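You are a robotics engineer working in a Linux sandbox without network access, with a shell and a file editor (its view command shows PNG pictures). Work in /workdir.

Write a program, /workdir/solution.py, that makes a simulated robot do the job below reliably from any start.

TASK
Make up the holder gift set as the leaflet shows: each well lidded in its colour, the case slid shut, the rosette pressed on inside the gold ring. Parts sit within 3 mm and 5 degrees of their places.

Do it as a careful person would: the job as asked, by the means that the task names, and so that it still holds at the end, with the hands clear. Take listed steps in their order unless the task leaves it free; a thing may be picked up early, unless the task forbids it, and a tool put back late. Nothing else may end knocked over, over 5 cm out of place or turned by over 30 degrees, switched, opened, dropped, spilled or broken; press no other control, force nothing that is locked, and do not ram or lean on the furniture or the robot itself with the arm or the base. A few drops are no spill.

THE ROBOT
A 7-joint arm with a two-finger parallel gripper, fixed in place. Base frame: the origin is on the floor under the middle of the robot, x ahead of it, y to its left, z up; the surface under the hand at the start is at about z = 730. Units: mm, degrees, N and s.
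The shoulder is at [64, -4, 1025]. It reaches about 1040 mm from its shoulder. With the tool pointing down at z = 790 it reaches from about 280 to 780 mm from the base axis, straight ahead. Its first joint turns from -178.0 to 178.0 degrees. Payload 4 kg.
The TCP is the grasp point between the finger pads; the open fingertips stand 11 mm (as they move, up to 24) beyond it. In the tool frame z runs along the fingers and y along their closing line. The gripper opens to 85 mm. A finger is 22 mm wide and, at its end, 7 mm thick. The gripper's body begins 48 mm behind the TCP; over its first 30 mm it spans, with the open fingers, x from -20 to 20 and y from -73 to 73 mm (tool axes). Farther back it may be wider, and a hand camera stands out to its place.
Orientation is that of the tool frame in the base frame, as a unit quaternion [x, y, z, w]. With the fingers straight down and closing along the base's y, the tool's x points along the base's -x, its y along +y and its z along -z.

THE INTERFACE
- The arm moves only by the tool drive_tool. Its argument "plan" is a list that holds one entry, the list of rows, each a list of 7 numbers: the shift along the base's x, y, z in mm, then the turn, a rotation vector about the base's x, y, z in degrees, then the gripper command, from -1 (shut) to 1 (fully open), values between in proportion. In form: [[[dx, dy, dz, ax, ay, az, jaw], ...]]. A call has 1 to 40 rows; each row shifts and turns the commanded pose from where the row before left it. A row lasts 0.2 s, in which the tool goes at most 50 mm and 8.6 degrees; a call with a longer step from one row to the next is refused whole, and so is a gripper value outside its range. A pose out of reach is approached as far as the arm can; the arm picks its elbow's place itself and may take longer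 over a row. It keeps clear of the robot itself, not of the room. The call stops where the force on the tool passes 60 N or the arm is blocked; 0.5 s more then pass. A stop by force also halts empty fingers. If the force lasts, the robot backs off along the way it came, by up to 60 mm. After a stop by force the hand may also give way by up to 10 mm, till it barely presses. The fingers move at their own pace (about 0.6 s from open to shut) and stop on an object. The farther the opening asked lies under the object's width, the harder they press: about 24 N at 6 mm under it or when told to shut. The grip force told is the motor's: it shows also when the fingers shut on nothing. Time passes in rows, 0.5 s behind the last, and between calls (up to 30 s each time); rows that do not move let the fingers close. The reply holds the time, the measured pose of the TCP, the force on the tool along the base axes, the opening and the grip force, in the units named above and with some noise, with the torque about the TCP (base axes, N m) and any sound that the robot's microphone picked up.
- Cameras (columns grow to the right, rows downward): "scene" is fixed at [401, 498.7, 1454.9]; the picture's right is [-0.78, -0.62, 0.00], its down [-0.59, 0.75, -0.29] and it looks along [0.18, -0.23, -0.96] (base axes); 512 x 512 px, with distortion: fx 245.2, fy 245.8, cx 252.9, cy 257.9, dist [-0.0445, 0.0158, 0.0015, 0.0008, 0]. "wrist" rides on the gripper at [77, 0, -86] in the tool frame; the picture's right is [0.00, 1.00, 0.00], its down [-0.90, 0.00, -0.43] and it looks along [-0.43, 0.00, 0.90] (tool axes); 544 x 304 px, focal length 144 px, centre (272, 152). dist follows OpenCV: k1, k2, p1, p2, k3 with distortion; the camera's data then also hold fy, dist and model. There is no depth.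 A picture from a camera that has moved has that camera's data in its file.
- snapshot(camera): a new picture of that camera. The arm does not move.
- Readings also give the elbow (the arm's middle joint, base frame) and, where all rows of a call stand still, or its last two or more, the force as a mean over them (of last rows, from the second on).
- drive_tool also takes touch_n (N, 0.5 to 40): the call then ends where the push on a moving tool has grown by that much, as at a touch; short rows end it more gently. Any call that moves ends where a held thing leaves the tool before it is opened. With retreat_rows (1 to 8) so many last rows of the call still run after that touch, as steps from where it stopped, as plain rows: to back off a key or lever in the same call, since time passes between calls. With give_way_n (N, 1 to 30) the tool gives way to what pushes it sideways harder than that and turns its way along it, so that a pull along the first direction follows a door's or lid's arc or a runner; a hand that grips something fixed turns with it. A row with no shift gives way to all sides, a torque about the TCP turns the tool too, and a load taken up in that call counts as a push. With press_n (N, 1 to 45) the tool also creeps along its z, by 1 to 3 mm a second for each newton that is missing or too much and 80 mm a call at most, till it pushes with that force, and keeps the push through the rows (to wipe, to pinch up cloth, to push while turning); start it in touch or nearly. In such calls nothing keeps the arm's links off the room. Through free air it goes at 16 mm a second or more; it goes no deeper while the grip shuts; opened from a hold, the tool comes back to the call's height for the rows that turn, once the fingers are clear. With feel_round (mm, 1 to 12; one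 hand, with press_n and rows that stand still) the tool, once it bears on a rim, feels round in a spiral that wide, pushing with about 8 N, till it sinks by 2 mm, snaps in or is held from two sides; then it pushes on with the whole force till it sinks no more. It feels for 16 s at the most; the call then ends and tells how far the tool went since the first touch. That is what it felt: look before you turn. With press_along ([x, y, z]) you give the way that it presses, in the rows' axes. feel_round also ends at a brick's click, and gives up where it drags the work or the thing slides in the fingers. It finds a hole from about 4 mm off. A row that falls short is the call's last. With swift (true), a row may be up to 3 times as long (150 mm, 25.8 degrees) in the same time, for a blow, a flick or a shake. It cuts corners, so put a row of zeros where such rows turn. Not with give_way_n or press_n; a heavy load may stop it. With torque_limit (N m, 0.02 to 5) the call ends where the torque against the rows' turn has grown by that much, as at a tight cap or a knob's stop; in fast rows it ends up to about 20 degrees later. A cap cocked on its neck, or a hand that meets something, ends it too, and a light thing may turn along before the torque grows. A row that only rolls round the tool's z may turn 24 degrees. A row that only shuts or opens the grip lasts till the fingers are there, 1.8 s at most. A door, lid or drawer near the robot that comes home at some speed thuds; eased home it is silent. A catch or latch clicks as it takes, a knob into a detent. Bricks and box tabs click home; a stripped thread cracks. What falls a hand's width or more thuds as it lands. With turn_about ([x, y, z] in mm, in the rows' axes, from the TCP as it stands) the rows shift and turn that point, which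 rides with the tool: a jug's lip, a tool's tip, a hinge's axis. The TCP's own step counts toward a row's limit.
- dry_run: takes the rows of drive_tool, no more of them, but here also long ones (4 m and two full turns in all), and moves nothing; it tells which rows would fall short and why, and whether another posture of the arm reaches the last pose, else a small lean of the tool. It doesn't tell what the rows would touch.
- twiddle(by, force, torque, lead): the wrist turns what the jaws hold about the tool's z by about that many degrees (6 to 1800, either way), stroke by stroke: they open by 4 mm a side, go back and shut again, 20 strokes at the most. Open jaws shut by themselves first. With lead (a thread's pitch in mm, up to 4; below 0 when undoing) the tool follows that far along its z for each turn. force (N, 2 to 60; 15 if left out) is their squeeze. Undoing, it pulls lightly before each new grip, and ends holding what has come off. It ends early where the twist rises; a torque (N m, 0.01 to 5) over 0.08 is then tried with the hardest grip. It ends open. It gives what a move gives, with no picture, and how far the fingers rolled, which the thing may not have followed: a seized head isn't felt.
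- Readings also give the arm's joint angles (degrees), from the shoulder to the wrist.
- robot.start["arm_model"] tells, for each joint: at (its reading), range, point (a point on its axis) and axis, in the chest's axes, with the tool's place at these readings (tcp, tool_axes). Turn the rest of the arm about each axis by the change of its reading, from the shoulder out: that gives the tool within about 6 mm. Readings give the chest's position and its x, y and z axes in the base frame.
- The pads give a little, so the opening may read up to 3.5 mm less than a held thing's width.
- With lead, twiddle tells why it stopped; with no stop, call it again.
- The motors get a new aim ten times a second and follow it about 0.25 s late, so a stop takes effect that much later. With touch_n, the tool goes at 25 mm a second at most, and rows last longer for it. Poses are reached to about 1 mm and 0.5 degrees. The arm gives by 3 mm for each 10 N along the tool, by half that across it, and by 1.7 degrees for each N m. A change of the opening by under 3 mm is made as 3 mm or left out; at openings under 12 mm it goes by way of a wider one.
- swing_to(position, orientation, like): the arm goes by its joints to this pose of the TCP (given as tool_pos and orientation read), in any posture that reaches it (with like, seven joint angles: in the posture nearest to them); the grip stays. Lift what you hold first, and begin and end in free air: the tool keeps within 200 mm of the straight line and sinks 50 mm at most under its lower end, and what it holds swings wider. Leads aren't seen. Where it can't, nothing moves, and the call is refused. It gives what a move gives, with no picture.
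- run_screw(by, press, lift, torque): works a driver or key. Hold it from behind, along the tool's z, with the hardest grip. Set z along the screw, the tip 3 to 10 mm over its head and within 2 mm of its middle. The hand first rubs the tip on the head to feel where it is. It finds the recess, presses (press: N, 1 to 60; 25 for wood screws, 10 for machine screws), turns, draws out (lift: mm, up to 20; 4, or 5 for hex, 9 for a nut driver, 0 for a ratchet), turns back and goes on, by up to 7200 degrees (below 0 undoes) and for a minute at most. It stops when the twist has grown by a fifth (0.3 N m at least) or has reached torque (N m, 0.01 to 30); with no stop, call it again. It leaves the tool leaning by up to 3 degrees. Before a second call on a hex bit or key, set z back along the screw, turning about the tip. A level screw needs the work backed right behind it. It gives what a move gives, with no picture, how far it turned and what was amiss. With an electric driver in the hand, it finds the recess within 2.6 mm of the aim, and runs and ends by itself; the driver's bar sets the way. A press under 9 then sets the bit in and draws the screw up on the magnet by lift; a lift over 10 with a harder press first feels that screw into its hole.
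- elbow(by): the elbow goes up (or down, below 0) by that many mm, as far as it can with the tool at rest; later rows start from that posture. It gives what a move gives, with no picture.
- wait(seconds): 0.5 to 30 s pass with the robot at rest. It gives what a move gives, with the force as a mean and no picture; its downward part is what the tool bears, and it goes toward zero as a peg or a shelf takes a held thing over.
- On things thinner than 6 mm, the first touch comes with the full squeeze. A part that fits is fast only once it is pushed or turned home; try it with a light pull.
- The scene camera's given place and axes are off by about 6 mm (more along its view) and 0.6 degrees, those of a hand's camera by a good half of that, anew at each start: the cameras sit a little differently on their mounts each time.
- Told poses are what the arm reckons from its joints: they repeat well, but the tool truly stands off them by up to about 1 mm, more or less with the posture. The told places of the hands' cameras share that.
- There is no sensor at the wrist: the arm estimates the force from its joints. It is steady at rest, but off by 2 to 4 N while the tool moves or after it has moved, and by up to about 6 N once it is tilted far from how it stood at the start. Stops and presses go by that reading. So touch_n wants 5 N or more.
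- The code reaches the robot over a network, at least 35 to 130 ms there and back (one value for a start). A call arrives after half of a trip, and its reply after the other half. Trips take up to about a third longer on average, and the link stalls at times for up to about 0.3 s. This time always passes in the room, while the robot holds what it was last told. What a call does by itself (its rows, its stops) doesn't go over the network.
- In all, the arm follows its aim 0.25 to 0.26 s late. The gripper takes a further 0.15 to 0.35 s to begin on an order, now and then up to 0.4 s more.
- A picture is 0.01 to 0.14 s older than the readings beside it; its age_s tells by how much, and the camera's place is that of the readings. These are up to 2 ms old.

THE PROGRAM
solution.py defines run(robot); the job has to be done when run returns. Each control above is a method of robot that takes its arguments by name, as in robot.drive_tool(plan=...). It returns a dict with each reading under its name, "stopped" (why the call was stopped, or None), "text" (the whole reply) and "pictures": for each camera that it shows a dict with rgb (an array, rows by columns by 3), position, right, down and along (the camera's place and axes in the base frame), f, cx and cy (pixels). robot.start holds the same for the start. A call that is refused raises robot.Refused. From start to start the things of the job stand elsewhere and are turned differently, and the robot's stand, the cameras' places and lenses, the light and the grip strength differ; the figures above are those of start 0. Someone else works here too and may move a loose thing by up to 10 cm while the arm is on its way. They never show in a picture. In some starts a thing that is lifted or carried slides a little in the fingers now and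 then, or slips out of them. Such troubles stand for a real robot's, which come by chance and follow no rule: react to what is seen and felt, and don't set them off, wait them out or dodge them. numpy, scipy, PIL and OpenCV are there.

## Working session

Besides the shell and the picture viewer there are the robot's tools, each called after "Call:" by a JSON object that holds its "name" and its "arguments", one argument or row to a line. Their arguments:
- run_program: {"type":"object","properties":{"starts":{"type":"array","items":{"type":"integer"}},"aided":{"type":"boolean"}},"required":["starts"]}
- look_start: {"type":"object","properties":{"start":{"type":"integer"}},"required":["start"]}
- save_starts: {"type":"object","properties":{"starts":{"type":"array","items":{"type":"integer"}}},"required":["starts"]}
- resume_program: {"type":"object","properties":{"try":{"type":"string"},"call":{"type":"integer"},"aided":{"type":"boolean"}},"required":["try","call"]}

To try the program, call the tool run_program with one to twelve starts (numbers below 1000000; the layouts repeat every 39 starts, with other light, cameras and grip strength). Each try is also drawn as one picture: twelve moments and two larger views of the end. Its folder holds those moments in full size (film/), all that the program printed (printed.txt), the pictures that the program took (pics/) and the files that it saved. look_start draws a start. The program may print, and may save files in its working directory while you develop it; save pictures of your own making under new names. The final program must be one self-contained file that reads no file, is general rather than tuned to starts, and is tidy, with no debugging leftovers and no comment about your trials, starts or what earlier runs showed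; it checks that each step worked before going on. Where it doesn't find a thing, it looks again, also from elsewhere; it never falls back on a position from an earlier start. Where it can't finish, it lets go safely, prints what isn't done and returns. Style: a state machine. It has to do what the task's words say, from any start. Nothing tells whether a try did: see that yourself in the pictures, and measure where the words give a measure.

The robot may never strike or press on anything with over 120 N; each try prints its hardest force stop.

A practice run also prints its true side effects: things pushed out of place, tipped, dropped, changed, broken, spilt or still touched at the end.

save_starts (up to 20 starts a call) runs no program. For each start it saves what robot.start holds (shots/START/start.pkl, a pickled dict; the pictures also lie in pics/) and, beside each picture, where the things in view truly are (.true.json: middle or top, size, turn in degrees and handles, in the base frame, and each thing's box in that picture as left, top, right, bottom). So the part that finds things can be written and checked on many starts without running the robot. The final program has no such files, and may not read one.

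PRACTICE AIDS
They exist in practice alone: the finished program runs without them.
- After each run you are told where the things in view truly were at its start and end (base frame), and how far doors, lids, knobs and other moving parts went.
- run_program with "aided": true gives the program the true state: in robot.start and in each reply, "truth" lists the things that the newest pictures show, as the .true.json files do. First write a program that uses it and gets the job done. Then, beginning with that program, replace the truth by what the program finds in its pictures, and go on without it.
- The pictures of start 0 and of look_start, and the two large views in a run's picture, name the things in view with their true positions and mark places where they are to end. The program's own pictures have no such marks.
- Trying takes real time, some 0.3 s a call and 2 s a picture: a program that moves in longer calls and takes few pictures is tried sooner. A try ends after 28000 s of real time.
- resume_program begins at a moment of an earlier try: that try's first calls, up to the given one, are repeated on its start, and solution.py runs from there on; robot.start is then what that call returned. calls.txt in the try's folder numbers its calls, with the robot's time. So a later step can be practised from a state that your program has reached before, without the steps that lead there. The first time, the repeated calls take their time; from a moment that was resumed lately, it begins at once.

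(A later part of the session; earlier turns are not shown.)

```bash
cd /workdir && sed -n 1,420p src/h_job.py
```

```text
# ---------------------------------------------------------------- the job

FAR_ROW, NEAR_ROW = ("red", "yellow", "green"), ("yellow", "green", "red")     # from the closed end, as in the leaflet
TRAVEL, HIGH_TRAVEL = TABLE + 135.0, TABLE + 170.0
MAX_TRIES = 20                                # for one step
DETOUR = 400.0                                # the cost of putting a part down to take it anew
SLIPS = ((0, 0), (4, 0), (0, 9), (0, -9), (4, 9), (4, -9), (8, 0))       # how a part may sag and swing in the fingers
RETRIES = ((0, 0), (-1.4, -0.5), (0.5, 1.4), (1.4, -0.5), (-1.1, 1.1), (0, -1.6), (0, 0))      # where to feel for a pocket or well
GOOD_HOLD = {BLOCK: 0.75, COVER: 0.62, **dict.fromkeys(LIDS.values(), 0.6)}
SHUT = flat(0, 0, SILL + 0.5 + PLATE)         # the cover, in the case's frame
MOUTH = SHUT @ Pose((243.0, 0.0, 2.4))        # the cover in front of the grooves, which flare there
FERRY = TABLE + 95.0                          # the height at which the cover is carried
PUSH_FORCE, PRESS_FORCE = 15.0, 18.0          # on the rosette
LOOKOUTS = ((280, -110), (0, -110), (-280, -110), (-220, 40), (0, 50), (220, 40), (-400, -60), (400, -60), (-150, -200), (120, -200))


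class Step:
    """One part that has to go to one place, which is given in the case's frame."""

    def __init__(self, name, kind, place, base=None):
        self.name, self.kind, self.place, self.base = name, kind, place, base
        self.result = None
        self.tries = 0

    def attempt(self):
        self.tries += 1
        if self.tries > MAX_TRIES:
            raise GiveUp(f"no success with: {self.name}")


def leaflet_steps():
    blocks = [Step(f"block in pocket {k + 1}", BLOCK, flat(x, 0, FLOOR, 90)) for k, x in enumerate(POCKETS)]
    lids = [Step(f"{colour} lid on the {row} well of block {k + 1}", LIDS[colour],
                 flat(POCKETS[k], y, FLOOR + BLOCK_SIZE[2] - PLUG), blocks[k])
            for row, y, colours in (("far", WELL, FAR_ROW), ("near", -WELL, NEAR_ROW)) for k, colour in enumerate(colours)]
    cover = Step("case slid shut", COVER, SHUT)
    return blocks + lids + [cover, Step("rosette pressed on", ROSETTE, SHUT, cover)]


class GiveUp(Exception):
    """The job can't be finished."""


class Lost(Exception):
    """The part has left the fingers."""


class Job:
    """The state machine.  Each state is a method that does its work and returns the next state."""

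    def __init__(self, robot):
        self.robot, self.arm, self.eye = robot, Arm(robot), Eye()
        self.steps = leaflet_steps()
        self.bench = self.step = self.target = self.goal = None
        self.handle = self.hold = None          # how the part is held, and the hand's pose in its frame
        self.laden = self.pressed = False
        self.mishaps = []             # where parts have fallen or been laid down askew
        self.tried = []               # hand poses with which a fallen part could not be taken
        self.sweeps = iter((0, -30, 30, -60, 60, -90, 90))
        self.blocked = []             # directions in which a part could not be hauled
        self.pushed_from = None       # where the rosette lay before the last push on the table
        self.nudges = []              # how far the rosette was from the ring's middle before each nudge

    def run(self):
        state = self.find_case
        while state:
            checkpoint(self, state)  # DEV
            try:
                state = state()
            except Lost:
                state = self.recover
            except (GiveUp, self.robot.Refused) as trouble:
                print("Stopped:", trouble)
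                state = None if state == self.finish else self.finish
        for step in self.steps:
            if not step.result:
                print("Not done:", step.name)

    # ---- moving and looking

    def look(self, margin=4):
        picture = self.robot.snapshot(camera="wrist")["pictures"]["wrist"]
        return View(picture, self.eye, self.arm.opening, margin)

    def check_grip(self):
        arm = self.arm
        if self.laden and (arm.opening < self.handle.width - 5 or arm.squeeze < 0.5 and arm.mean_squeeze() < 0.25):
            self.laden = False
            raise Lost

    def go(self, *goals, **options):
        """A move through free air, which has to end at the last goal with the load still in the fingers."""
        for _ in range(3):
            arrived = self.arm.move(*goals, **options)
            self.check_grip()
            if arrived:
                return
            goals = goals[int(np.argmin([np.linalg.norm(goal.p - self.arm.pose.p) for goal in goals])):]
        raise GiveUp("the arm is blocked")

    def rise(self, height):
        self.go(within_reach(self.arm.aim.shifted(Z * height)), step=max(8.0, height / 5))

    def travel(self, goal, height=TRAVEL):
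        """Up, across and down; from and to the back of the table by way of the case's line."""
        def lifted(pose):
            return within_reach(pose.shifted(Z * max(height - pose.p[2], 0)))

        def drawn_in(pose, limit):
            return pose.shifted(-frame.R[:, 1] * max(frame.inverse()(pose.p)[1] - limit, 0))

        frame, ends = self.bench.frame, [lifted(self.arm.aim), lifted(goal)]
        between = [drawn_in(end, 20) for end in ends] if gap(ends[0].p, ends[1].p) > 80 else []
        way = [ends[0], *between, ends[1]]
        way = [pose for pose, last in zip(way, [self.arm.aim] + way) if np.abs(pose.p - last.p).max() > 2 or pose.yaw != last.yaw]
        self.go(*way, goal)

    def ferry(self, goal):
        """Carry the long cover to a pose; it turns about its middle, over the open table."""
        start = self.arm.aim @ self.hold.inverse()
        clearing = self.bench.case.pose(X * 270) - self.bench.frame.R[:, 1] * 150
        way = [flat(*spot[:2], FERRY, yaw) for spot, yaw in ((clearing, start.yaw), (clearing, goal.yaw), (goal.p, goal.yaw))]
        self.go(*(within_reach(pose @ self.hold) for pose in [*way, goal]), step=22, about=self.hold.inverse().p)

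    def look_from(self, x, y, height, pitch=0.0):
        """A picture with the camera over a spot of the bench."""
        frame = self.bench.frame
        self.travel(camera_over(frame((x, y, height)), frame.yaw + 90, pitch))
        return self.look()

    def look_at(self, point, height, pitch=0.0):
        """A picture from as nearly above the point as the arm and the leaflets allow."""
        x, y, _ = self.bench.frame.inverse()(point)
        for back in range(0, 200, 25):
            hand = camera_over(self.bench.frame((x, max(y, -170) - back, height)), self.bench.frame.yaw + 90, pitch)
            if crowding(hand, FULL_OPENING, self.solids()) == 0:
                break
        self.travel(hand, min(TRAVEL, hand.p[2]))
        return self.look()

    def ease(self, hand):
        self.go(hand, step=6, spin=2)

    def lower(self, depth, force=7):
        """Down until the hand or its load bears on something."""
        self.arm.shift(Z * -depth, 1.0, touch_n=force)

    def let_go(self):
        self.laden = False
        self.arm.grip(self.handle.release)
        self.rise(28)

    # ---- what is known

    def wanted(self):
        return {step.kind for step in self.steps if not step.result}

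    def placed(self, but=None):
        return [solid for step in self.steps if step.result and step is not but for solid in step.result.solids]

    def solids(self, but=None):
        return self.bench.solids(but) + self.placed()

    def place_of(self, step):
        """Where the step's part belongs, given how the part below it has come to lie."""
        place = self.bench.case.pose @ step.place
        if step.base and step.base.result:
            ideal, actual = self.bench.case.pose @ step.base.place, step.base.result.pose
            actual = flat(*actual.p[:2], ideal.p[2], ideal.yaw + wrap(actual.yaw - ideal.yaw, 180))
            place = actual @ ideal.inverse() @ place
        return place

    def goals(self):
        """The poses at which the carried part may arrive."""
        kind, place = self.step.kind, self.place_of(self.step)
        if kind is COVER:
            return [self.bench.case.pose @ MOUTH]
        if kind is ROSETTE:       # tipped about its middle, so that its far rim meets the cover before the lower fingertip does
            return [place @ flat(0, 0, 0, yaw) @ Pose((0, -1.0, 2.8), turn(X * -11)) for yaw in (0, 180)]
        if self.step is self.steps[0]:       # tipped, so that the fingers clear the end wall
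            place = place @ Pose(Z * 1.6, turn(X * 4))
        return [place @ flat(0, 0, 0, yaw) for yaw in range(0, 360, kind.period or 15)]

    def plan(self, thing):
        solids, goals = self.solids(thing), self.goals()

        def onward(hold):
            return DETOUR if leans(hold) and thing.kind is not ROSETTE else min(plan_put(thing.kind, hold, goals, solids)[0], DETOUR)

        return plan_take(thing, solids, onward)

    def case_shift(self, views, blockers):
        """How the case shows in these views, relative to where it is known to be."""
        known = self.bench.case
        seen = refine(known, views, (1.5, 1.5, 0.7, 0, 0, 0.4), (3, 2, 2), blockers)
        note("  case", seen.score, *describe(known.pose, known.pose, seen.pose))  # DEV
        return seen.pose @ known.pose.inverse() if seen.score > 0.3 else Pose()

    def held(self, view):
        """The part as it lies in the fingers, which may have squared it up or let it slide."""
        kind = self.step.kind
        pads = view.hand @ Pose(Z * (fingertip(self.handle.width) - 6))
        known = pads.inverse() @ view.hand @ self.hold.inverse()
        upright = known.R[:, 2]
        squared = np.cross(Y, upright) * np.degrees(np.arcsin(upright[1])) / np.hypot(upright[0], upright[2])
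        changes = [Pose()] + [Pose(known.R[:, 2] * -sag, turn(Y * swing) @ turn(squared)) for sag, swing in SLIPS]
        best = Thing(kind, pads @ known, 0.0)
        for number, change in enumerate(changes):
            if number > 1 and (best.score > GOOD_HOLD[kind] or not kind.period):
                break
            part = Thing(kind, pads @ change @ known)
            if kind is COVER:
                part = refine(part, [view], (2, 0.7, 2, 3, 3, 1.5), (7, 5, 4), outline=COVER.face, pivot=pads)
                part = refine(part, [view], (3, 0.7, 2, 1.5, 4, 1.5), (3, 2, 2, 1.5), pivot=pads)
            elif kind is BLOCK:
                part = refine(part, [view], (3, 0.7, 2, 1.5, 4, 1.5), (5, 4, 3, 2, 2), pivot=pads)
            else:
                part = refine(part, [view], (3, 0.5, 0, 0, 0, 0), (5, 4, 3, 2, 2), outline=kind.in_hand, pivot=pads)
            if part.score > max(best.score + 0.03, 0.6 * GOOD_HOLD[kind]):
                best = part
        note("  held", kind.name, best.score, number, *describe(pads, pads @ known, best.pose), self.arm.opening, *truth(best))  # DEV
        self.hold = best.pose.inverse() @ view.hand
        return best

    # ---- states: getting to know the table

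    def find_case(self):
        arm = self.arm
        self.rise(max(0, 1040 - arm.pose.p[2]))
        middle = float(np.clip(bearing(np.array(self.robot.start["tool_pos"])), 25, 45))
        for sweep in self.sweeps:
            arm.unwind(Pose(SHOULDER + turn(Z * (middle + sweep)) @ (470, 0, 0), hand_axes(middle + sweep, 15)))
            view = self.look()
            case = find_case(view)
            if case:
                self.eye.grey = view.grey
                self.bench = Bench(case)
                return self.calibrate
        raise GiveUp("the case is not to be seen")

    def calibrate(self):
        frame, views = self.bench.frame, []
        for spot, yaw, pitch in (((0, -70, 190), 90, 20), ((-40, -50, 140), 10, 0), ((50, -70, 150), 170, 0), ((0, -40, 125), 90, 12)):
            self.travel(within_reach(frame @ Pose(spot, hand_axes(yaw, pitch))), TABLE + 125)
            views.append(self.look())
        case, mount = max((calibrate(self.bench.case.turned(yaw), views) for yaw in (0, 180)), key=lambda fit: fit[0].score)
        note("case", case.pose.p.round(2).tolist(), case.pose.yaw, case.score, mount.round(3).tolist(), *truth(case))  # DEV
        if case.score < 0.45:
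            return self.find_case
        self.eye.mount, self.bench = mount, Bench(case)
        rim = case.pose([(x, y, CASE_SIZE[2]) for x in range(-110, 111, 10) for y in (-60, 60)])
        self.eye.case_hue = np.median(shades(views[0].colours(rim))[0])
        return self.survey

    def survey(self):
        self.arm.set_jaws(FULL_OPENING)
        views = [self.look_from(x, y, 370, 24) for x, y in LOOKOUTS[:3]]
        self.bench.chart(views)
        for view in views:
            self.bench.update(view, view.camera.p, 330, self.wanted())
        note("edge", self.bench.frame.inverse()(self.bench.edge.p)[1], [(t.kind.name, *self.bench.frame.inverse()(t.pose.p)[:2].round().tolist()) for t in self.bench.loose + self.bench.leaflets])  # DEV
        return self.choose

    def choose(self):
        step = next((step for step in self.steps if not step.result), None)
        if step is None:
            return self.finish
        fresh, self.step = step is not self.step, step
        if fresh and step.kind is COVER:
            return self.review
        step.attempt()
        self.handle = HANDLES[step.kind]
        things = [thing for thing in self.bench.loose if thing.kind is step.kind]
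        if not things:
            return self.hunt
        if step.kind is ROSETTE:
            self.target = max(things, key=lambda thing: thing.score)
            return self.herd
        self.target = min(things, key=lambda thing: self.plan(thing)[0])
        return self.approach

    def hunt(self):
        """Look for the missing part from one spot after another, the nearest first."""
        here = self.bench.frame.inverse()(self.arm.pose.p)
        self.arm.set_jaws(FULL_OPENING)
        for x, y in sorted(LOOKOUTS, key=lambda spot: gap(here[:2], np.array(spot))):
            view = self.look_from(x, y, 290, 20)
            if any(thing.kind is self.step.kind for thing in self.bench.update(view, view.camera.p, 280, [self.step.kind])):
                return self.choose
        for spot in self.mishaps[::-1] + [self.bench.frame((x, -110, 0)) for x in (0, -250, 250)] if self.step.kind in SKINS else ():
            if self.find_stray(spot):
                return self.rescue
        raise GiveUp(f"no {self.step.kind.name} is to be seen")

    def recover(self):
        """The part has slipped out: see where it has come to lie."""
        lost = self.arm.pose @ self.hold.inverse()
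        note("  LOST at", self.bench.frame.inverse()(lost.p))  # DEV
        self.let_go()
        self.arm.set_jaws(FULL_OPENING)
        view = self.look_at(lost.p, 260)
        note("  lies", *truth(Thing(self.step.kind, lost)))  # DEV
        self.bench.update(view, lost.p, 200, self.wanted())
        if self.step.kind in SKINS:
            self.mishaps.append(lost.p)
            return self.inspect if gap(lost.p, self.place_of(self.step).p) < 25 else self.examine
        return self.check_top if self.bench.bulk[0].distance(table_at(lost.p).p[None])[0] < 130 else self.choose

    # ---- states: taking a part

    def sight_target(self, view):
        """Find the target and its neighbours again.  Gives how far the target has moved."""
        kind, old = self.step.kind, self.target
        found = [thing for thing in self.bench.update(view, old.pose.p, 130, self.wanted() - {COVER} | {kind}) if thing.kind is kind]
        if not found:
            self.bench.forget(old)
            self.mishaps.append(old.pose.p)
            return np.inf
        seen = self.target = min(found, key=lambda thing: gap(thing.pose.p, old.pose.p))
        if kind is BLOCK and abs(wrap(seen.pose.yaw - old.pose.yaw)) > 90:
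            seen.pose = seen.turned(180).pose
        note("  seen", kind.name, seen.score, self.bench.frame.inverse()(seen.pose.p), *truth(seen))  # DEV
        turned = 0 if kind is ROSETTE else abs(wrap(seen.pose.yaw - old.pose.yaw))
        return max(gap(seen.pose.p, old.pose.p), 1.5 * turned)

    def approach(self):
        kind = self.step.kind
        cost, self.hold = self.plan(self.target)
        if self.hold is None:
            return self.haul
        self.arm.set_jaws(self.handle.gape)
        self.travel(within_reach(self.target.pose @ self.hold @ Pose(Z * -70)))
        note(self.step.name, "cost", cost, "tip", 180 - self.hold.tilt, "lean", float(np.degrees(np.arcsin(self.hold.R[2, 1]))), "roll", roll_of(self.arm.pose))  # DEV
        moved = self.sight_target(self.look())
        if moved == np.inf and kind in SKINS:
            return self.examine
        if moved > 10 or access(self.target.pose @ self.hold, kind, self.solids(self.target)) == np.inf:
            return self.choose
        return self.grasp

    def haul(self):
        """Push a part that is out of reach or hemmed in to a better spot."""
        self.arm.set_jaws(60)
        if self.sight_target(self.look_at(self.target.pose.p, 230)) > 10:
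            return self.choose
        hands = plan_haul(self.target, self.bench, self.solids(self.target), self.blocked)
        if hands is None:
            raise GiveUp(f"the {self.step.kind.name} lies where the fingers can't get at it")
        if not self.shove(*hands):
            self.blocked.append((hands[1].p - hands[0].p) / gap(hands[1].p, hands[0].p))
        self.bench.forget(self.target)
        return self.survey

    def take(self, clear):
        """Go in to the hold, feeling the way over the last `clear` mm, and shut the jaws.  Draws back if they miss."""
        arm, handle = self.arm, self.handle
        hand = self.target.pose @ self.hold
        self.go(within_reach(hand @ Pose(Z * -clear)), step=20)
        arm.move(hand, step=5, touch_n=9)
        miss = np.linalg.norm(arm.pose.p - hand.p)
        note("  down", arm.pose.p - hand.p, arm.force)  # DEV
        if miss < 5:
            self.hold = self.target.pose.inverse() @ arm.pose
            arm.grip(0)
            note("  grip", arm.opening, arm.squeeze, arm.force)  # DEV
            if -3.5 < arm.opening - handle.width < 7:
                self.bench.forget(self.target)
                self.laden = True
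                return True
            arm.grip(handle.gape)
        self.go(within_reach(hand @ Pose(Z * -70)), step=15)
        return False

    def grasp(self):
        if self.take(32):
            return self.carry
        self.sight_target(self.look())
        return self.choose

    def carry(self):
        kind = self.step.kind
        if kind is COVER:
            self.draw_cover()
        else:
            self.rise(25)
        part = self.held(self.look(1))
        _, self.goal = plan_put(kind, self.hold, self.goals(), self.solids())
        if self.goal is None or leans(self.hold):
            self.target = part
            return self.rest
        if kind is COVER:
            self.ferry(self.goal @ Pose(X * 25))
            return self.insert
        self.travel(within_reach(self.goal.shifted(Z * 20) @ self.hold))
        return self.seat

    def rest(self):
        """Put the part down on the table, to take it again in a way that suits its place."""
        kind, solids, goals = self.step.kind, self.solids(), self.goals()
        later = sorted(((cost + plan_put(kind, hold, goals, solids)[0], hold) for cost, hold in HANDLES[kind].holds
                        if not leans(hold)), key=lambda option: option[0])[:4]
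        _, pose = plan_rest(self.target, self.hold, later, self.bench, solids)
        if pose is None:
            raise GiveUp(f"there is no room to take the {kind.name} anew")
        note("  rest at", self.bench.frame.inverse()(pose.p), pose.yaw - self.bench.frame.yaw)  # DEV
        if kind is COVER:
            self.ferry(pose.shifted(Z * 20))
        else:
            self.travel(within_reach(pose.shifted(Z * 20) @ self.hold))
        self.held(self.look(1))
        self.go(pose.shifted(Z * 10) @ self.hold, step=8, spin=3)
        self.lower(16)
        self.let_go()
        self.bench.loose.append(Thing(kind, pose))
        return self.choose

    # ---- states: blocks and lids
```

```bash
cd /workdir && sed -n 420,900p src/h_job.py
```

```text
    def seat(self):
        arm = self.arm
        view = self.look(1)
        part = self.held(view)
        for solid in part.solids:
            view.block_out(solid, 3)
        hand = self.case_shift([view], self.placed()) @ self.goal @ self.hold
        self.ease(hand.shifted(Z * 10))
        for offset in RETRIES:
            arm.shift(hand.p + self.bench.frame.R @ (*offset, 10) - arm.aim.p)
            self.lower(14, 6)
            note("  touch", offset, arm.pose.p - hand.p, arm.force)  # DEV
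            self.check_grip()
            if arm.pose.p[2] - hand.p[2] < 3:
                break
        else:
            arm.press(9, 3, feel_round=4)
            note("  FELT", arm.pose.p - hand.p, arm.force)  # DEV
        if self.step.base:
            arm.stir(1.8, 5)
            note("  stirred", arm.pose.p - hand.p, arm.force)  # DEV
        self.let_go()
        return self.inspect

    def verify(self, step):
        """Look from two sides whether the step's part sits in its place.  If so, that is the step's result."""
        place, step.result = self.place_of(step), None
        x = self.bench.frame.inverse()(place.p)[0]
        self.arm.set_jaws(60)
        views = [self.look_from(x + side, 20, 215) for side in (-40, 40)]
        shift = self.case_shift(views, self.placed())
        blockers = self.bench.case.solids + self.placed()
        part = refine(Thing(step.kind, shift @ place), views, (3, 3, 3, 4, 4, 3 if step.kind.period else 0), (5, 4, 3, 2, 2), blockers)
        part.pose = shift.inverse() @ part.pose
        off = place.inverse() @ part.pose
        note("  result", part.score, off.p, turn_of(off.R), *truth(part))  # DEV
        if part.score > 0.55 and np.abs(off.p).max() < 3 and np.abs(turn_of(off.R)).max() < 4.5:
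            step.result = part
        else:
            self.mishaps.append(place.p)
        return step.result

    def inspect(self):
        return self.choose if self.verify(self.step) else self.examine

    def review(self):
        """Before the case is shut: check anew the lids near which something has fallen, and where the case stands."""
        for step in self.steps:
            if step.kind in LIDS.values() and any(gap(spot, step.result.pose.p) < 90 for spot in self.mishaps) and not self.verify(step):
                self.step = step
                return self.examine
        case = self.bench.case
        seen = self.case_shift([self.look_from(x, 20, 215) for x in (-60, 60)], self.placed()) @ case.pose
        if gap(seen.p, case.pose.p) > 1.5:
            case.pose = seen.levelled(TABLE)
        return self.survey

    # ---- states: fallen blocks and lids

    def find_stray(self, spot):
        """Look from all sides for a part of the kind in hand that lies near the spot, but not plainly on the table."""
        bench, kind = self.bench, self.step.kind
        self.arm.set_jaws(FULL_OPENING)
        views = [self.look_at(spot + bench.frame.R @ (x, y, 0), 235, pitch)
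                 for x, y, pitch in ((0, -120, 35), (-100, 0, 10), (0, 80, 0), (100, 0, 10), (0, 0, 15))]
        bench.update(views[-1], spot, 230, self.wanted())
        known = [bench.case, Thing(FITTINGS, bench.case.pose), Thing(FELT_INSERT, bench.case.pose), *bench.leaflets, *bench.loose]
        self.target = find_fallen(views, kind, spot, bench, known + [step.result for step in self.steps if step.result])
        note("  stray", kind.name, self.target.score, bench.frame.inverse()(self.target.pose.p), self.target.pose.tilt, *truth(self.target))  # DEV
        return self.target.score > 0.05

    def examine(self):
        """Unless every part of the kind is known to stand ready, look closely where the last mishap was."""
        kind = self.step.kind
        ready = sum(thing.kind is kind for thing in self.bench.loose)
        needed = sum(step.kind is kind and not step.result for step in self.steps)
        return self.rescue if ready < needed and self.find_stray(self.mishaps[-1]) else self.choose

    def rescue(self):
        """Take a fallen part however it can be got at."""
        self.step.attempt()
        plan = plan_rescue(self.target, self.solids() + [TABLE_TOP] + Thing(FELT_INSERT, self.bench.case.pose).solids, self.tried)
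        if plan is None:
            raise GiveUp(f"a fallen {self.step.kind.name} lies where the fingers can't get at it")
        self.handle, self.hold = plan
        hand = self.target.pose @ self.hold
        note("  rescue", self.handle.width, "slope", 180 - hand.tilt, self.bench.frame.R.T @ hand.R[:, 2] * 10, "roll", roll_of(hand), self.hold.p)  # DEV
        self.arm.set_jaws(self.handle.gape)
        self.travel(within_reach(hand @ Pose(Z * -70)), HIGH_TRAVEL)
        if self.take(60):
            self.tried = []
            return self.lay
        self.tried.append(hand)
        self.mishaps.append(self.target.pose.p)
        return self.examine

    def uncock(self):
        """A lid that hangs askew in a well may be wedged there, and would lift the block: turn it upright first."""
        lid, disc = self.target.pose, Z * PLUG
        wells = [self.place_of(step)(disc) for step in self.steps if step.kind in LIDS.values()]
        if self.step.kind is not BLOCK and 12 < lid.tilt < 55 and min(np.linalg.norm(lid(disc) - well) for well in wells) < 9:
            axis = np.cross(lid.R[:, 2], Z)
            hand = Pose(lid(disc), turn(axis / np.linalg.norm(axis) * lid.tilt) @ lid.R) @ Pose(-disc) @ self.hold
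            if crowding(hand, self.handle.width, self.bench.solids()) + strain(hand) < np.inf:
                self.arm.move(hand, spin=2, about=self.hold.inverse()(disc), touch_n=15)
                note("  uncocked", turn_of(self.arm.pose.R @ hand.R.T), self.arm.force)  # DEV

    def lay(self):
        """Lay the part on the open table, turned as far toward upright as the wrist allows."""
        arm = self.arm
        hand = plan_laying(self.target, self.hold, self.handle, self.bench, self.solids())
        if hand is None:
            raise GiveUp(f"there is no room to lay a fallen {self.step.kind.name} down")
        self.uncock()
        note("  lay", self.bench.frame.inverse()(hand.p), "slope", 180 - hand.tilt, "tilt", (hand @ self.hold.inverse()).tilt)  # DEV
        arm.shift(Z * 25, 5, touch_n=20)
        self.travel(within_reach(hand.shifted(Z * 12)), HIGH_TRAVEL)
        self.lower(14)
        self.laden = False
        arm.grip(self.handle.release)
        self.go(within_reach(arm.aim @ Pose(Z * -35)), step=7)
        self.mishaps.append(hand.p)
        arm.set_jaws(FULL_OPENING)
        self.bench.update(self.look_at(hand.p, 260), hand.p, 200, self.wanted())
        note("  lies", *truth(Thing(self.step.kind, hand)))  # DEV
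        return self.examine

    # ---- states: the cover

    def draw_cover(self):
        """Lift the cover; if it leans on the case, draw it away first."""
        arm, case = self.arm, self.bench.case.pose
        front = self.target.pose([(COVER_ENDS[0], y, 0) for y in (-60, 0, 60)])
        if self.bench.bulk[0].distance(front).min() < 3:
            arm.shift(Z * 4)
            arm.shift(case.R[:, 0] * (CASE_SIZE[0] + 15 - case.inverse()(front)[:, 0].min()), 4, touch_n=15)
        self.rise(max(FERRY - self.target.pose.p[2], 25))

    def insert(self):
        """Feed the cover's front edge into the grooves; if it meets wood, try again a little to the side."""
        arm, case = self.arm, self.bench.case.pose
        front = np.array([COVER_ENDS[0], 0, 0])
        self.held(self.look(1))
        for side, up in ((0, 0), (0, 1.8), (0, -1.8), (2, 0), (-2, 0), (2, 1.8), (-2, 1.8), (2, -1.8), (-2, -1.8), (0, 3.6), (0, -3.6)):
            goal = case @ Pose((0, side, up)) @ MOUTH
            self.go(goal @ self.hold, step=8, spin=2)
            for _ in range(3):
                miss = goal(front) - self.held(self.look(1)).pose(front)
                note("  front", case.R.T @ miss)  # DEV
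                if np.abs((case.R.T @ miss)[1:]).max() < 0.7:
                    break
                arm.shift(miss)
            entered = arm.shift(case.R @ (X * -24), 1.5, touch_n=6)
            note("  entered", entered, arm.force)  # DEV
            self.check_grip()
            if entered:
                return self.slide
            arm.shift(case.R @ (X * 10), 4)
        raise GiveUp("the cover doesn't go into its grooves")

    def slide(self):
        """Run the cover in until the grooves carry it."""
        arm, case = self.arm, self.bench.case.pose
        lip = np.array([LIP[0], 0, 0])
        for _ in range(4):
            at = case.inverse()(self.held(self.look(1)).pose(lip))
            note("  lip", at, arm.force)  # DEV
            arm.shift(case.R @ (0, np.clip(-at[1], -2, 2), np.clip(SHUT.p[2] + 0.5 - at[2], -3, 3)), 1)
            through = arm.shift(case.R @ (X * (LIP[0] + 100 - at[0])), 4, touch_n=10)
            self.check_grip()
            if through:
                break
        self.laden = False
        arm.grip(HANDLES[COVER].release)
        arm.shift(Z * 2)
        return self.shut

    def shut(self):
        """With the jaws open around the lip, push the cover home."""
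        arm, case = self.arm, self.bench.case.pose
        way = case.inverse()((arm.pose @ self.hold.inverse()).p)[0]
        if arm.shift(case.R @ (X * -way), 5, touch_n=10):
            arm.shift(case.R @ (X * -14), 1.5, touch_n=10)
        note("  home", case.inverse()((arm.pose @ self.hold.inverse()).p), arm.force)  # DEV
        arm.shift(case.R @ (X * 5))
        self.rise(30)
        return self.check_top

    def reach_lip(self):
        """Bring the open jaws down around the lip of a cover that isn't quite home."""
        self.step.attempt()
        home = self.bench.case.pose @ SHUT
        _, self.hold = plan_take(self.target, self.bench.solids(self.target), lambda hold: strain(home @ hold))
        if self.hold is None:
            raise GiveUp("the cover's lip is out of reach")
        hand = self.target.pose.shifted(Z * 2) @ self.hold
        self.arm.set_jaws(HANDLES[COVER].release)
        self.travel(within_reach(hand @ Pose(Z * -36)))
        return self.shut if self.arm.move(hand, step=6, touch_n=7) else self.check_top

    def check_top(self):
        """Look from above whether the cover is home and, at the last step, whether the rosette is in the ring."""
        case, sliding = self.bench.case, self.steps[-2]
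        self.arm.set_jaws(60)
        view = self.look_from(0, 0, 210)
        home = self.case_shift([view], Thing(COVER, case.pose @ SHUT).solids) @ case.pose @ SHUT
        cover = match_fretwork(view, Thing(COVER, home @ Pose(X * 60)), 70)
        cover = match_fretwork(view, refine(cover, [view], (4, 1, 1, 0.3, 0.3, 0.5), (4, 3, 2, 2), case.solids), 0)
        off = home.inverse() @ cover.pose
        note("  result", cover.score, off.p, turn_of(off.R), *truth(cover))  # DEV
        sliding.result = None
        if cover.score < 0.4 or np.abs(off.p[1:]).max() > 3:
            return self.choose
        self.bench.loose = [thing for thing in self.bench.loose if thing.kind is not COVER]
        if off.p[0] > 1:
            self.target = cover
            return self.reach_lip
        sliding.result = cover
        return self.choose if self.step is sliding else self.judge_rosette(view)

    # ---- states: the rosette

    def herd(self):
        """Push the rosette one stretch nearer to the table's edge, or go on to take it there."""
        arm, bench = self.arm, self.bench
        arm.set_jaws(60)
        view = self.look_at(self.target.pose.p, 190)
        if self.sight_target(view) > 30:
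            return self.choose
        along, inset, _ = bench.edge.inverse()(self.target.pose.p)
        if inset < 130:
            edge = refine(Thing(EDGE, bench.edge @ Pose(X * along)), [view], (0, 5, 0, 0, 0, 1), (5, 4, 3, 2), self.target.solids)
            note("  edge", edge.score, *describe(bench.edge @ Pose(X * along), bench.edge @ Pose(X * along), edge.pose))  # DEV
            bench.edge = edge.pose if edge.score > 0.5 else bench.edge
            along, inset, _ = bench.edge.inverse()(self.target.pose.p)
        note("  inset", inset)  # DEV
        if inset < INSET + 3:
            self.target.pose = bench.edge @ flat(along, inset + 2, 0)       # the outer pad is to touch first
            self.hold = self.plan(self.target)[1]
            if self.hold:
                return self.pinch
        stuck = self.pushed_from is not None and gap(self.pushed_from, self.target.pose.p) < 2
        self.pushed_from = self.target.pose.p
        hands = plan_herding(self.target, bench, bench.solids(self.target), stuck)
        if hands is None:
            raise GiveUp("the rosette can't be brought to the table's edge")
        self.shove(*hands)
        return self.choose

    def shove(self, start, end):
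        """Push the target along with the parted fingertips.  False if something was in the way."""
        arm = self.arm
        way = (end.p - start.p) / gap(end.p, start.p)
        note("  push", self.bench.frame.R.T @ (end.p - start.p), "tip", 180 - start.tilt)  # DEV
        arm.set_jaws(FORK)
        self.travel(within_reach(start.shifted(Z * 32)), start.p[2] + 75)
        through = arm.move(start, step=5, touch_n=5)
        if through:
            through = arm.shift(end.p - arm.aim.p, min(6, gap(end.p, start.p) / 6), touch_n=PUSH_FORCE)
            note("  pushed", self.bench.frame.R.T @ (arm.pose.p - end.p), self.bench.frame.R.T @ arm.force)  # DEV
            self.target.pose = flat(*(arm.pose(Z * fingertip(FORK)) + way * FORK_LEAD)[:2], self.target.pose.p[2])
            arm.shift(way * -5)
        self.rise(30)
        return through

    def pinch(self):
        """Take the overhanging rosette.  It is easily crushed, so each bite of the jaws goes only a little deeper."""
        arm, handle = self.arm, self.handle
        hand = self.target.pose @ self.hold
        arm.set_jaws(handle.gape)
        self.travel(hand @ Pose(Z * -36), TABLE + 90)
        self.ease(hand @ Pose(Z * -30))
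        if arm.move(hand, step=4, touch_n=5):
            for asked in np.arange(handle.width + 5, handle.width - 3, -0.4):
                arm.grip(asked + 3.2)
                arm.grip(asked)
                note("  squeeze", float(asked), arm.opening, arm.squeeze)  # DEV
                if arm.squeeze > 0.4 and arm.mean_squeeze() > 0.8:
                    self.hold = self.target.pose.inverse() @ arm.pose
                    self.bench.forget(self.target)
                    self.laden = True
                    return self.stick
        arm.grip(handle.gape)
        self.go(hand @ Pose(Z * -40), step=8)
        return self.choose

    def stick(self):
        """Bring the rosette over the ring, and let it go as its rim meets the cover."""
        arm, cover = self.arm, self.step.base.result
        self.rise(14)
        self.go(arm.aim.shifted(self.bench.frame.R[:, 1] * 50), step=15)
        _, goal = plan_put(ROSETTE, self.hold, self.goals(), self.bench.solids())
        self.travel(goal.shifted(Z * 20) @ self.hold, TABLE + 115)
        view = self.look(1)
        blockers = self.bench.case.solids + Thing(ROSETTE, view.hand @ self.hold.inverse()).solids
        seen = refine(cover, [view], (2, 2, 0.7, 0.3, 0.3, 0.4), (3, 2, 2), blockers)
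        note("  over", seen.score, *describe(cover.pose, cover.pose, seen.pose), *truth(Thing(ROSETTE, view.hand @ self.hold.inverse())))  # DEV
        hand = (goal @ self.hold).shifted((seen.pose.p - cover.pose.p) * (1, 1, 0) * (seen.score > 0.4))
        self.ease(hand.shifted(Z * 6))
        for height in (2.5, 0):
            arm.move(hand.shifted(Z * height), step=1.5, touch_n=5)
            for _ in range(2):
                if gap(arm.pose.p, hand.p) > 0.45:
                    note("  trim", arm.pose.p - hand.p)  # DEV
                    arm.shift((hand.p - arm.pose.p) * (1, 1, 0))
        note("  touch", arm.pose.p - hand.p, arm.force)  # DEV
        self.let_go()
        self.pressed = False
        return self.check_top

    def judge_rosette(self, view):
        """The state that the rosette's place on the cover calls for."""
        cover = self.step.base.result
        spot = rosette_on_cover(view, cover)
        if spot is None:
            return self.choose
        self.target = Thing(ROSETTE, cover.pose @ Pose(spot))
        miss = np.linalg.norm(spot)
        note("  ring", spot, self.pressed, *truth(self.target), *ring_truth())  # DEV
        if miss > (2.7 if self.pressed or len(self.nudges) > 1 else 2.3) and len(self.nudges) < 8:
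            return self.nudge
        if not self.pressed:
            return self.press
        if miss > 3:
            raise GiveUp("the rosette is off the ring's middle")
        self.step.result = self.target
        return self.choose

    def nudge(self):
        """Push the rosette to the ring's middle; if it didn't follow the last time, a little further, to get it loose."""
        ring, at = self.step.base.result.pose.p, self.target.pose.p
        miss = gap(ring, at)
        stuck = bool(self.nudges) and abs(self.nudges[-1] - miss) < 0.8
        self.nudges.append(miss)
        hands = plan_shove(at, ring + (ring - at) / miss * 2.5 * stuck, self.bench.solids(), 5)[1]
        if hands is None:
            raise GiveUp("the rosette lies where it can't be pushed into the ring")
        self.shove(*hands)
        self.pressed = False
        return self.check_top

    def press(self):
        arm = self.arm
        axes = arm.pose.R
        top = Pose(self.target.pose(Z * ROSETTE_SIZE[1]) + Z * 11 * abs(axes[2, 0]) - axes[:, 2] * fingertip(0), axes)
        self.step.attempt()
        arm.set_jaws(0)
        self.travel(top.shifted(Z * 15), TABLE + 125)
        self.ease(top.shifted(Z * 3))
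        arm.press(PRESS_FORCE, 20)
        note("  pressed", arm.pose.p - top.p, arm.force)  # DEV
        self.pressed = arm.force[2] > 0.6 * PRESS_FORCE
        self.rise(25)
        return self.check_top

    def finish(self):
        """Leave nothing in the fingers, and the hand well above the table."""
        if self.laden:
            self.arm.shift(Z * (TABLE - self.arm.pose.p[2]), 5, touch_n=6)
            self.let_go()
        self.rise(max(0, TABLE + 220 - self.arm.pose.p[2]))


def run(robot):
    Job(robot).run()
```

```bash
cd /workdir && cat src/g_plan.py
```

```text
# ---------------------------------------------------------------- grips

class Handle:
    """How a kind of thing is taken: the openings to use, and the hand's possible poses in the thing's frame."""

    def __init__(self, width, gape, release):
        self.width, self.gape, self.release = width, gape, release
        self.holds = []

    def add(self, spot, yaw, pitch, lean=0, cost=0.0):
        """The middle between the fingertips comes over `spot`, and their lowest corner to its height."""
        axes = hand_axes(yaw, pitch, lean)
        rise = 11 * abs(axes[2, 0]) + (self.width / 2 + 7.5) * abs(axes[2, 1])
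        hold = Pose(np.add(spot, Z * rise) - axes[:, 2] * fingertip(self.width), axes)
        self.holds.append((cost + abs(pitch) + 4 * abs(lean), hold))


def make_handles():
    block, lid, cover, rosette = Handle(45, 62, 52), Handle(14, 30, 24), Handle(11.6, 28, 24), Handle(37, 52, 48)
    for pitch in range(0, 41, 5):
        for yaw in range(0, 360, 15):
            lid.add(turn(Z * yaw)[:, 0] * pitch / 4.5 + Z * 12.5, yaw, pitch)
        for yaw in (0, 180):
            block.add(Z * (21 - pitch / 6), yaw, pitch)
            for lean in (-20, -10, 10, 20):
                block.add(Z * (16 - abs(lean) / 2), yaw, pitch, lean)
        for side, back in itertools.product((-1, 1), (0, 15, 30)):
            cover.add(((LIP[0] + COVER_ENDS[1]) / 2, -side * back, 1.5), side * 90, pitch, cost=back / 2)

    # The rosette's flanks slope too much to be pinched.  So the hand leans, with one pad flat on a flank and
    # the other reaching down past the opposite rim, which has to overhang the table's edge.
    for yaw, side in ((0, 1), (180, -1)):
        axes = hand_axes(yaw, 0, side * 18)
        reach = (0, -side * rosette.width / 2, 4.5 - fingertip(rosette.width))
        rosette.holds.append((0.0, Pose(-Y * ROSETTE_SIZE[0] + axes @ reach, axes)))
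    return {BLOCK: block, COVER: cover, ROSETTE: rosette, **dict.fromkeys(LIDS.values(), lid)}


HANDLES = make_handles()
FORK, FORK_LEAD = 12.0, 30.0       # the opening with which the rosette is pushed, and how far ahead of the TCP it then lies
INSET = 10.5                       # of the rosette's middle from the table's edge, when it is taken


def leans(hold):
    """Whether the pads stand askew to the faces that they press."""
    return abs(hold.R[2, 1]) > 0.1


@functools.lru_cache(maxsize=None)
def hand_points(opening, spacing):
    return np.concatenate([link.lattice(spacing) for link in fingers(opening)] + [part.lattice(2.1 * spacing) for part in HAND_BODY])


def strain(hand):
    """A cost for how awkward a pose is for the arm."""
    length, roll = stretch(hand), abs(roll_of(hand))
    if not FOLD < length < REACH or roll > MAX_ROLL or hand.R[:2, 2] @ (hand.p - SHOULDER)[:2] < -0.5 * gap(hand.p, SHOULDER):
        return np.inf
    return 0.08 * roll + 0.5 * max(length - (REACH - 20), 0) + max(FOLD + 30 - length, 0)


def crowding(hand, opening, solids, spacing=14):
    """A cost for how near the hand comes to the solids."""
    points = hand(hand_points(opening, spacing))
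    gaps = np.array([solid.distance(points).min() for solid in solids
                     if solid.distance(hand.p[None])[0] < 200] + [np.inf])
    return np.inf if gaps.min() < 0 else 0.6 * (np.maximum(10 - gaps, 0) ** 2).sum()


def cheapest(options, extra):
    """Of (cost, value) pairs, the one with the lowest cost + extra(value); extra is never negative."""
    best = (np.inf, None)
    for cost, value in sorted(options, key=lambda option: option[0]):
        if cost >= best[0]:
            break
        best = min(best, (cost + extra(value), value), key=lambda option: option[0])
    return best


def plan_put(kind, hold, goals, solids):
    """(cost, goal): the best of the goal poses for a thing that is held so."""
    return cheapest([(strain(goal @ hold) + strain(goal.shifted(Z * 25) @ hold), goal) for goal in goals],
                    lambda goal: crowding(goal @ hold, HANDLES[kind].release, solids))


def access(hand, kind, solids):
    """A cost for how narrow the last part of the way to a grip is."""
    return sum(crowding(hand @ Pose(Z * -back), HANDLES[kind].gape, solids) for back in (0, 20))


def plan_take(thing, solids, onward=lambda hold: 0.0):
    """(cost, hold): the best way to take the thing; onward(hold) is the cost of what is to follow."""
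    def extra(hold):
        cost = access(thing.pose @ hold, thing.kind, solids)
        return cost + onward(hold) if cost < np.inf else cost

    return cheapest([(cost + strain(thing.pose @ hold), hold) for cost, hold in HANDLES[thing.kind].holds], extra)


def plan_rest(part, hold, later_holds, bench, solids):
    """(cost, pose): where on the bare table to put a held part down, so that one of the later holds can take it."""
    kind = part.kind
    footprint = np.concatenate([solid.lattice(25) for solid in kind.solids])
    options = []
    for x, y, yaw in itertools.product(range(-350, 351, 50), range(-230, 101, 30), range(0, 360, 30)):
        pose = bench.frame @ flat(x, y, -footprint[:, 2].min(), yaw)
        room = bench.room(pose(footprint)).min()
        if room > 8:
            cost = strain(pose @ hold) + 0.03 * gap(pose.p, part.pose.p) + max(30 - room, 0)
            options += [(cost + more + strain(pose @ later), (pose, later)) for more, later in later_holds]
    cost, best = cheapest(options, lambda option: sum(access(option[0] @ grip, kind, solids) for grip in (hold, option[1])))
    return cost, best and best[0]


def pinches(kind):
    """Where the jaws can get a block or a lid between them: width, point, closing line, a line square to that, variations.

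    A variation tells how far the fingertips stand beside the point, how far beyond it, and how much askew.
    """
    if kind is BLOCK:
        return [(width, np.array([x, 0, BLOCK_SIZE[2] / 2]) + side * reach, line, side, [(0, 3, askew) for askew in (0, -9, 9)])
                for width, line, other, reach in ((2 * BLOCK_SIZE[1], Y, Z, 4), (BLOCK_SIZE[2], Z, Y, 11))
                for x in (-32, -16, 0, 16, 32) for side in (other, -other)]
    by_faces = (DISC + 0.5, Z * DISC / 2, Z, X, [(0, -10, askew) for askew in (0, -10, 10, -20, 20)])
    return [by_faces] + [(width, Z * z, turn(Z * yaw) @ Y, Z, list(itertools.product((-5, 0, 5), depths, [0])))
                         for width, z, depths in ((14.0, 19.0, (3, 7)), (42.0, 8.0, (-3, 3, 7))) for yaw in range(0, 180, 10)]


TILTS = [(pitch, lean) for pitch in range(-50, 51, 5) for lean in range(-50, 51, 5) if np.hypot(pitch, lean) < 52]
UPWARD = np.array([hand_axes(0, *tilt)[2] for tilt in TILTS])       # the vertical, in the frame of a hand so tilted


def plan_tipping(kind, hold, handle):
    """(cost, pose): the hand's tilt and height over the table at which a part so held, when let go, is most nearly upright."""
    part = hold.inverse()
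    lowest = (part(SKINS[kind].point + SKINS[kind].middle) @ UPWARD.T).min(0)
    fall = np.maximum(lowest + 3 - (hand_points(handle.release, 60) @ UPWARD.T).min(0), 0)
    tilt = np.degrees(np.arccos(np.clip(UPWARD @ part.R[:, 2], -1, 1)))
    costs = tilt + 100 * np.clip((tilt - 35) / 15, 0, 1) + 3 * fall + 0.4 * np.hypot(*np.transpose(TILTS))
    best = costs.argmin()
    return costs[best], Pose(Z * (fall - lowest)[best], hand_axes(0, *TILTS[best]))


def plan_rescue(thing, solids, tried):
    """(handle, hold): how to take a part that lies in any attitude, but not with one of the hand poses tried before."""
    options = []
    for width, point, line, square, variations in pinches(thing.kind):
        handle = Handle(width, width + 14, width + 10)
        for way, swing in itertools.product((line, -line), range(0, 360, 10)):
            approach = Pose(point, turn(way * swing) @ np.c_[np.cross(way, square), way, square])
            for across, depth, askew in variations if thing.pose.R[2] @ approach.R[:, 2] < -0.4 else ():
                hold = approach @ Pose((across, 0, depth), turn(X * askew)) @ Pose(Z * -fingertip(width))
                slope = 180 - (thing.pose @ hold).tilt
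                cost = strain(thing.pose @ hold) + 0.4 * slope + 3 * abs(askew) + abs(across) + 1.5 * (8 - depth) + 0.5 * abs(point[0])
                if slope < 52 and cost < np.inf:
                    options.append((cost + plan_tipping(thing.kind, hold, handle)[0], (handle, hold)))

    def narrowness(option):
        handle, hand = option[0], thing.pose @ option[1]
        cost = sum(crowding(hand, opening, solids, 8) / 2 for opening in (handle.gape, handle.width))
        cost += crowding(option[1], handle.gape, thing.kind.solids, 8) / 4
        cost += 200 * sum(np.linalg.norm(turn_of(hand.R @ other.R.T)) + np.linalg.norm(hand.p - other.p) < 25 for other in tried)
        return cost if cost == np.inf else cost + sum(crowding(hand @ Pose(Z * -back), handle.gape, solids, 8) for back in (20, 45, 70)) / 3

    return cheapest(options, narrowness)[1]


def plan_laying(part, hold, handle, bench, solids):
    """The hand's pose for laying a fallen part down on the open table, or None."""
    tipped = plan_tipping(part.kind, hold, handle)[1]
    footprint = (tipped @ hold.inverse())(SKINS[part.kind].hull + SKINS[part.kind].middle)
    options = []
    for x, y, yaw in itertools.product(range(-330, 241, 30), range(-200, 61, 20), range(0, 360, 30)):
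        spot = bench.frame @ flat(x, y, 0, yaw)
        room = bench.room(spot(footprint)).min()
        if room > 5:
            cost = strain(spot @ tipped) + 0.03 * gap(spot.p, part.pose.p) + 0.2 * abs(y + 140) + max(45 - room, 0)
            facing = (spot @ tipped @ hold.inverse()).R[:, 2] @ bench.frame.R[:, 1]       # a later grip comes from its top
            options.append((cost + 40 * max(facing, 0), spot))

    def narrowness(spot):
        near = min(solid.distance(spot(footprint)).min() for solid in solids)
        return 2 * max(30 - near, 0) + sum(crowding(spot @ tipped @ Pose(Z * -back), handle.release, solids) for back in (0, 25))

    spot = cheapest(options, narrowness)[1]
    return spot and spot @ tipped


def plan_shove(start, end, solids, run_up=16):
    """(cost, (from, to)): hand poses with which the parted fingertips push the rosette from start to end."""
    way = (end - start) / gap(end, start)
    options = []
    for back, pitch, lean in itertools.product((0, 180), range(-45, 46, 5), (-8, 0, 8)):
        axes = hand_axes(heading(way) + back, pitch, lean)
        rise = 2.5 + 11 * abs(axes[2, 0]) + (FORK / 2 + 7.5) * abs(axes[2, 1])
        hands = [Pose(spot - way * lead + Z * rise - axes[:, 2] * fingertip(FORK), axes)
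                 for spot, lead in ((start, FORK_LEAD + run_up + abs(pitch) / 4), (end, FORK_LEAD))]
        options.append((abs(pitch) + 4 * abs(lean) + sum(map(strain, hands)), hands))
    return cheapest(options, lambda hands: sum(crowding(hands[0].shifted(share * (hands[1].p - hands[0].p)), FORK, solids)
                                               for share in np.linspace(0, 1, 5)))


def plan_haul(thing, bench, solids, blocked):
    """Hand poses for a push that brings a part which can't be taken to where it can, or else nearer.

    The directions in `blocked` have been tried in vain.
    """
    points = np.concatenate([solid.lattice(8) for solid in thing.solids])
    middle = (points.min(0) + points.max(0)) / 2
    options = []
    for angle, length in itertools.product(range(0, 360, 30), (40, 80, 120)):
        way = turn(Z * (thing.pose.yaw + angle)) @ X
        moved = Thing(thing.kind, thing.pose.shifted(way * length))
        track = np.concatenate([points + way * far for far in range(20, length + 1, 40)])
        if min(solid.distance(track).min() for solid in solids) > 0 and bench.edge.inverse()(moved.pose.p)[1] > 60:
            ahead, aside = ((points - middle) @ np.c_[way, np.cross(Z, way)]).T
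            rear = ahead[np.abs(aside) < 14].min()
            height = max(points[(np.abs(aside) < 14) & (ahead < rear + 15), 2].min(), TABLE)
            start = np.r_[middle[:2], height] + way * (rear + FORK_LEAD - 11)
            farness = min(stretch(moved.pose @ hold) for _, hold in HANDLES[thing.kind].holds)
            cost = length / 4 + 0.1 * gap(moved.pose.p, bench.frame(Y * -130)) + min(plan_take(moved, solids)[0], farness)
            cost += 100 * sum(way @ other > 0.93 for other in blocked)
            options.append((cost, (start, start + way * length, solids, 26)))
    cost, push = cheapest(options, lambda push: plan_shove(*push)[0])
    return plan_shove(*push)[1] if cost < np.inf else None


def plan_herding(rosette, bench, solids, stuck):
    """Hand poses for the next push on the best way to a spot on the table's edge where the rosette can be taken.

    A rosette that sticks to the table is not forced toward the edge, over which it might jump.
    """
    def toll(a, b):
        points = np.linspace(a, b, 2 + int(gap(a, b) / 10))[1:]
        walls = np.min([solid.distance(points + Z * 6) for solid in solids], axis=0)
        room = np.where(np.linalg.norm(points - start, axis=1) < 50, walls, np.minimum(bench.room(points), walls))
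        return 0.0 if gap(a, b) < 1 else 60 + gap(a, b) + 3 * np.maximum(45 - room, 0).sum() + 1000 * (walls < 22).sum()

    start = rosette.pose.p
    x, y, _ = bench.edge.inverse()(start)
    bends = [start] + [start + turn(Z * angle) @ (X * length) for angle in range(0, 360, 30) for length in (70, 150)]
    bends = [(toll(start, bend), bend) for bend in bends if bend is start or bench.edge.inverse()(bend)[1] > 40]
    routes = []
    for along in x + np.arange(-360, 361, 40):
        spot = bench.edge @ flat(along, INSET, 0)
        grip = plan_take(Thing(ROSETTE, spot), solids)[0] + 20 * max(60 - bench.room(spot(Y * 20)), 0)
        if along == x and y > INSET and not (stuck and y < 60):
            routes.append((grip + toll(start, spot.p), spot.p))
        gate = spot(Y * 45)
        if gap(gate, start) > 20:
            routes += [(grip + cost + toll(bend, gate) + toll(gate, spot.p), gate if bend is start else bend) for cost, bend in bends]

    for cost, end in sorted(routes, key=lambda route: route[0])[:60]:
        if gap(start, end) > 240:
            end = start + (end - start) * 180 / gap(start, end)
        hands = plan_shove(start, end, solids)[1]
        if cost < np.inf and hands:
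            return hands
    return None


def camera_over(spot, yaw, pitch=0.0):
    """A hand pose that has the camera at the spot, tipped further if the arm is too short."""
    while True:
        axes = hand_axes(yaw, pitch)
        hand = Pose(spot - axes @ CAMERA.p, axes)
        if stretch(hand) < REACH or pitch > 40:
            return within_reach(hand)
        pitch += 3


# ---------------------------------------------------------------- the table

class Bench:
    """What is known of the table.  Its frame lies under the case, with y away from the robot."""

    CELL, SPAN = 5.0, 600.0

    def __init__(self, case):
        self.case = case
        self.frame = case.pose if abs(wrap(case.pose.yaw + 90 - bearing(case.pose.p))) < 90 else case.turned(180).pose
        self.loose, self.leaflets = [], []
        self.edge = self.clearance = None
        self.ever_bare = False

    @property
    def bulk(self):
        return [CASE_BULK.placed(self.case.pose)]

    @property
    def sill(self):
        """The outer edge of the case's open end, on which a fallen cover may lean."""
        return self.case.pose @ Pose((CASE_SIZE[0], 0, SILL))

    def solids(self, but=None):
        things = [self.case, *self.leaflets, *self.loose]
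        return [STOPS.placed(self.case.pose)] + [solid for thing in things if thing is not but for solid in thing.solids]

    def chart(self, views):
        """Note the leaflets, the front edge and the bare table that the views show."""
        free = False
        for view in views:
            self.leaflets = distinct(self.leaflets + find_leaflets(view, self.frame, self.bulk), 300)
            image, clear, steps = view.plan(self.frame, self.SPAN, self.CELL, self.bulk)
            free = free | clear & bare(image)
        edge = np.median([self.frame.inverse()(find_edge(view, self.frame).p)[1] for view in views])
        self.edge = self.frame @ Pose(Y * edge)
        free = cv2.medianBlur(free.astype(np.uint8), 3)
        self.ever_bare |= free > 0
        free[steps < edge + 10] = 1
        self.clearance = self.CELL * cv2.distanceTransform(free, cv2.DIST_L2, 3)

    def lookup(self, chart, points):
        cells = ((self.frame.inverse()(points)[..., :2] + self.SPAN) / self.CELL).round().astype(int)
        columns, rows = np.clip(cells, 0, len(chart) - 1).T
        return chart[rows, columns]

    def room(self, points):
        """How far it is from the points to anything that stands on the table; nothing for points off the table."""
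        return self.lookup(self.clearance, points) * (self.edge.inverse()(points)[..., 1] > 10)

    def update(self, view, centre, radius, kinds):
        """Replace what is remembered of these kinds around a spot by what the view shows."""
        found = [thing for finder in dict.fromkeys(FINDERS[kind] for kind in kinds)
                 for thing in finder(view, table_at(centre), radius, self.bulk)]
        covers = [thing for thing in found if thing.kind is COVER]
        if COVER in kinds and not (covers and covers[0].pose.tilt < 8):
            planes = [old.pose @ Pose(Z * -COVER.rest) for old in self.loose if old.kind is COVER]
            planes += [self.sill @ Pose(R=turn(Y * slope)) @ Pose((90, 0, -6)) for slope in (0, 8, 16, 23)]
            covers += [cover for plane in planes if gap(plane.p, centre) < radius + 120 for cover in find_covers(view, plane, 70, self.bulk)]
            found = [thing for thing in found if thing.kind is not COVER] + distinct(covers, np.inf)
        found = distinct([thing for thing in found if abs(self.frame.inverse()(thing.pose.p)[0]) < self.SPAN - 40], 28)

        def outdated(old):
            if any(gap(old.pose.p, new.pose.p) < 28 or old.kind is new.kind is COVER for new in found):
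                return True
            in_view = view.sees(old.pose(old.kind.face.point), self.bulk).mean() > 0.9
            return old.kind in kinds and gap(old.pose.p, centre) < radius - 10 and in_view

        self.loose = [thing for thing in self.loose if not outdated(thing)] + found
        return found

    def forget(self, thing):
        self.loose = [other for other in self.loose if other is not thing]
```

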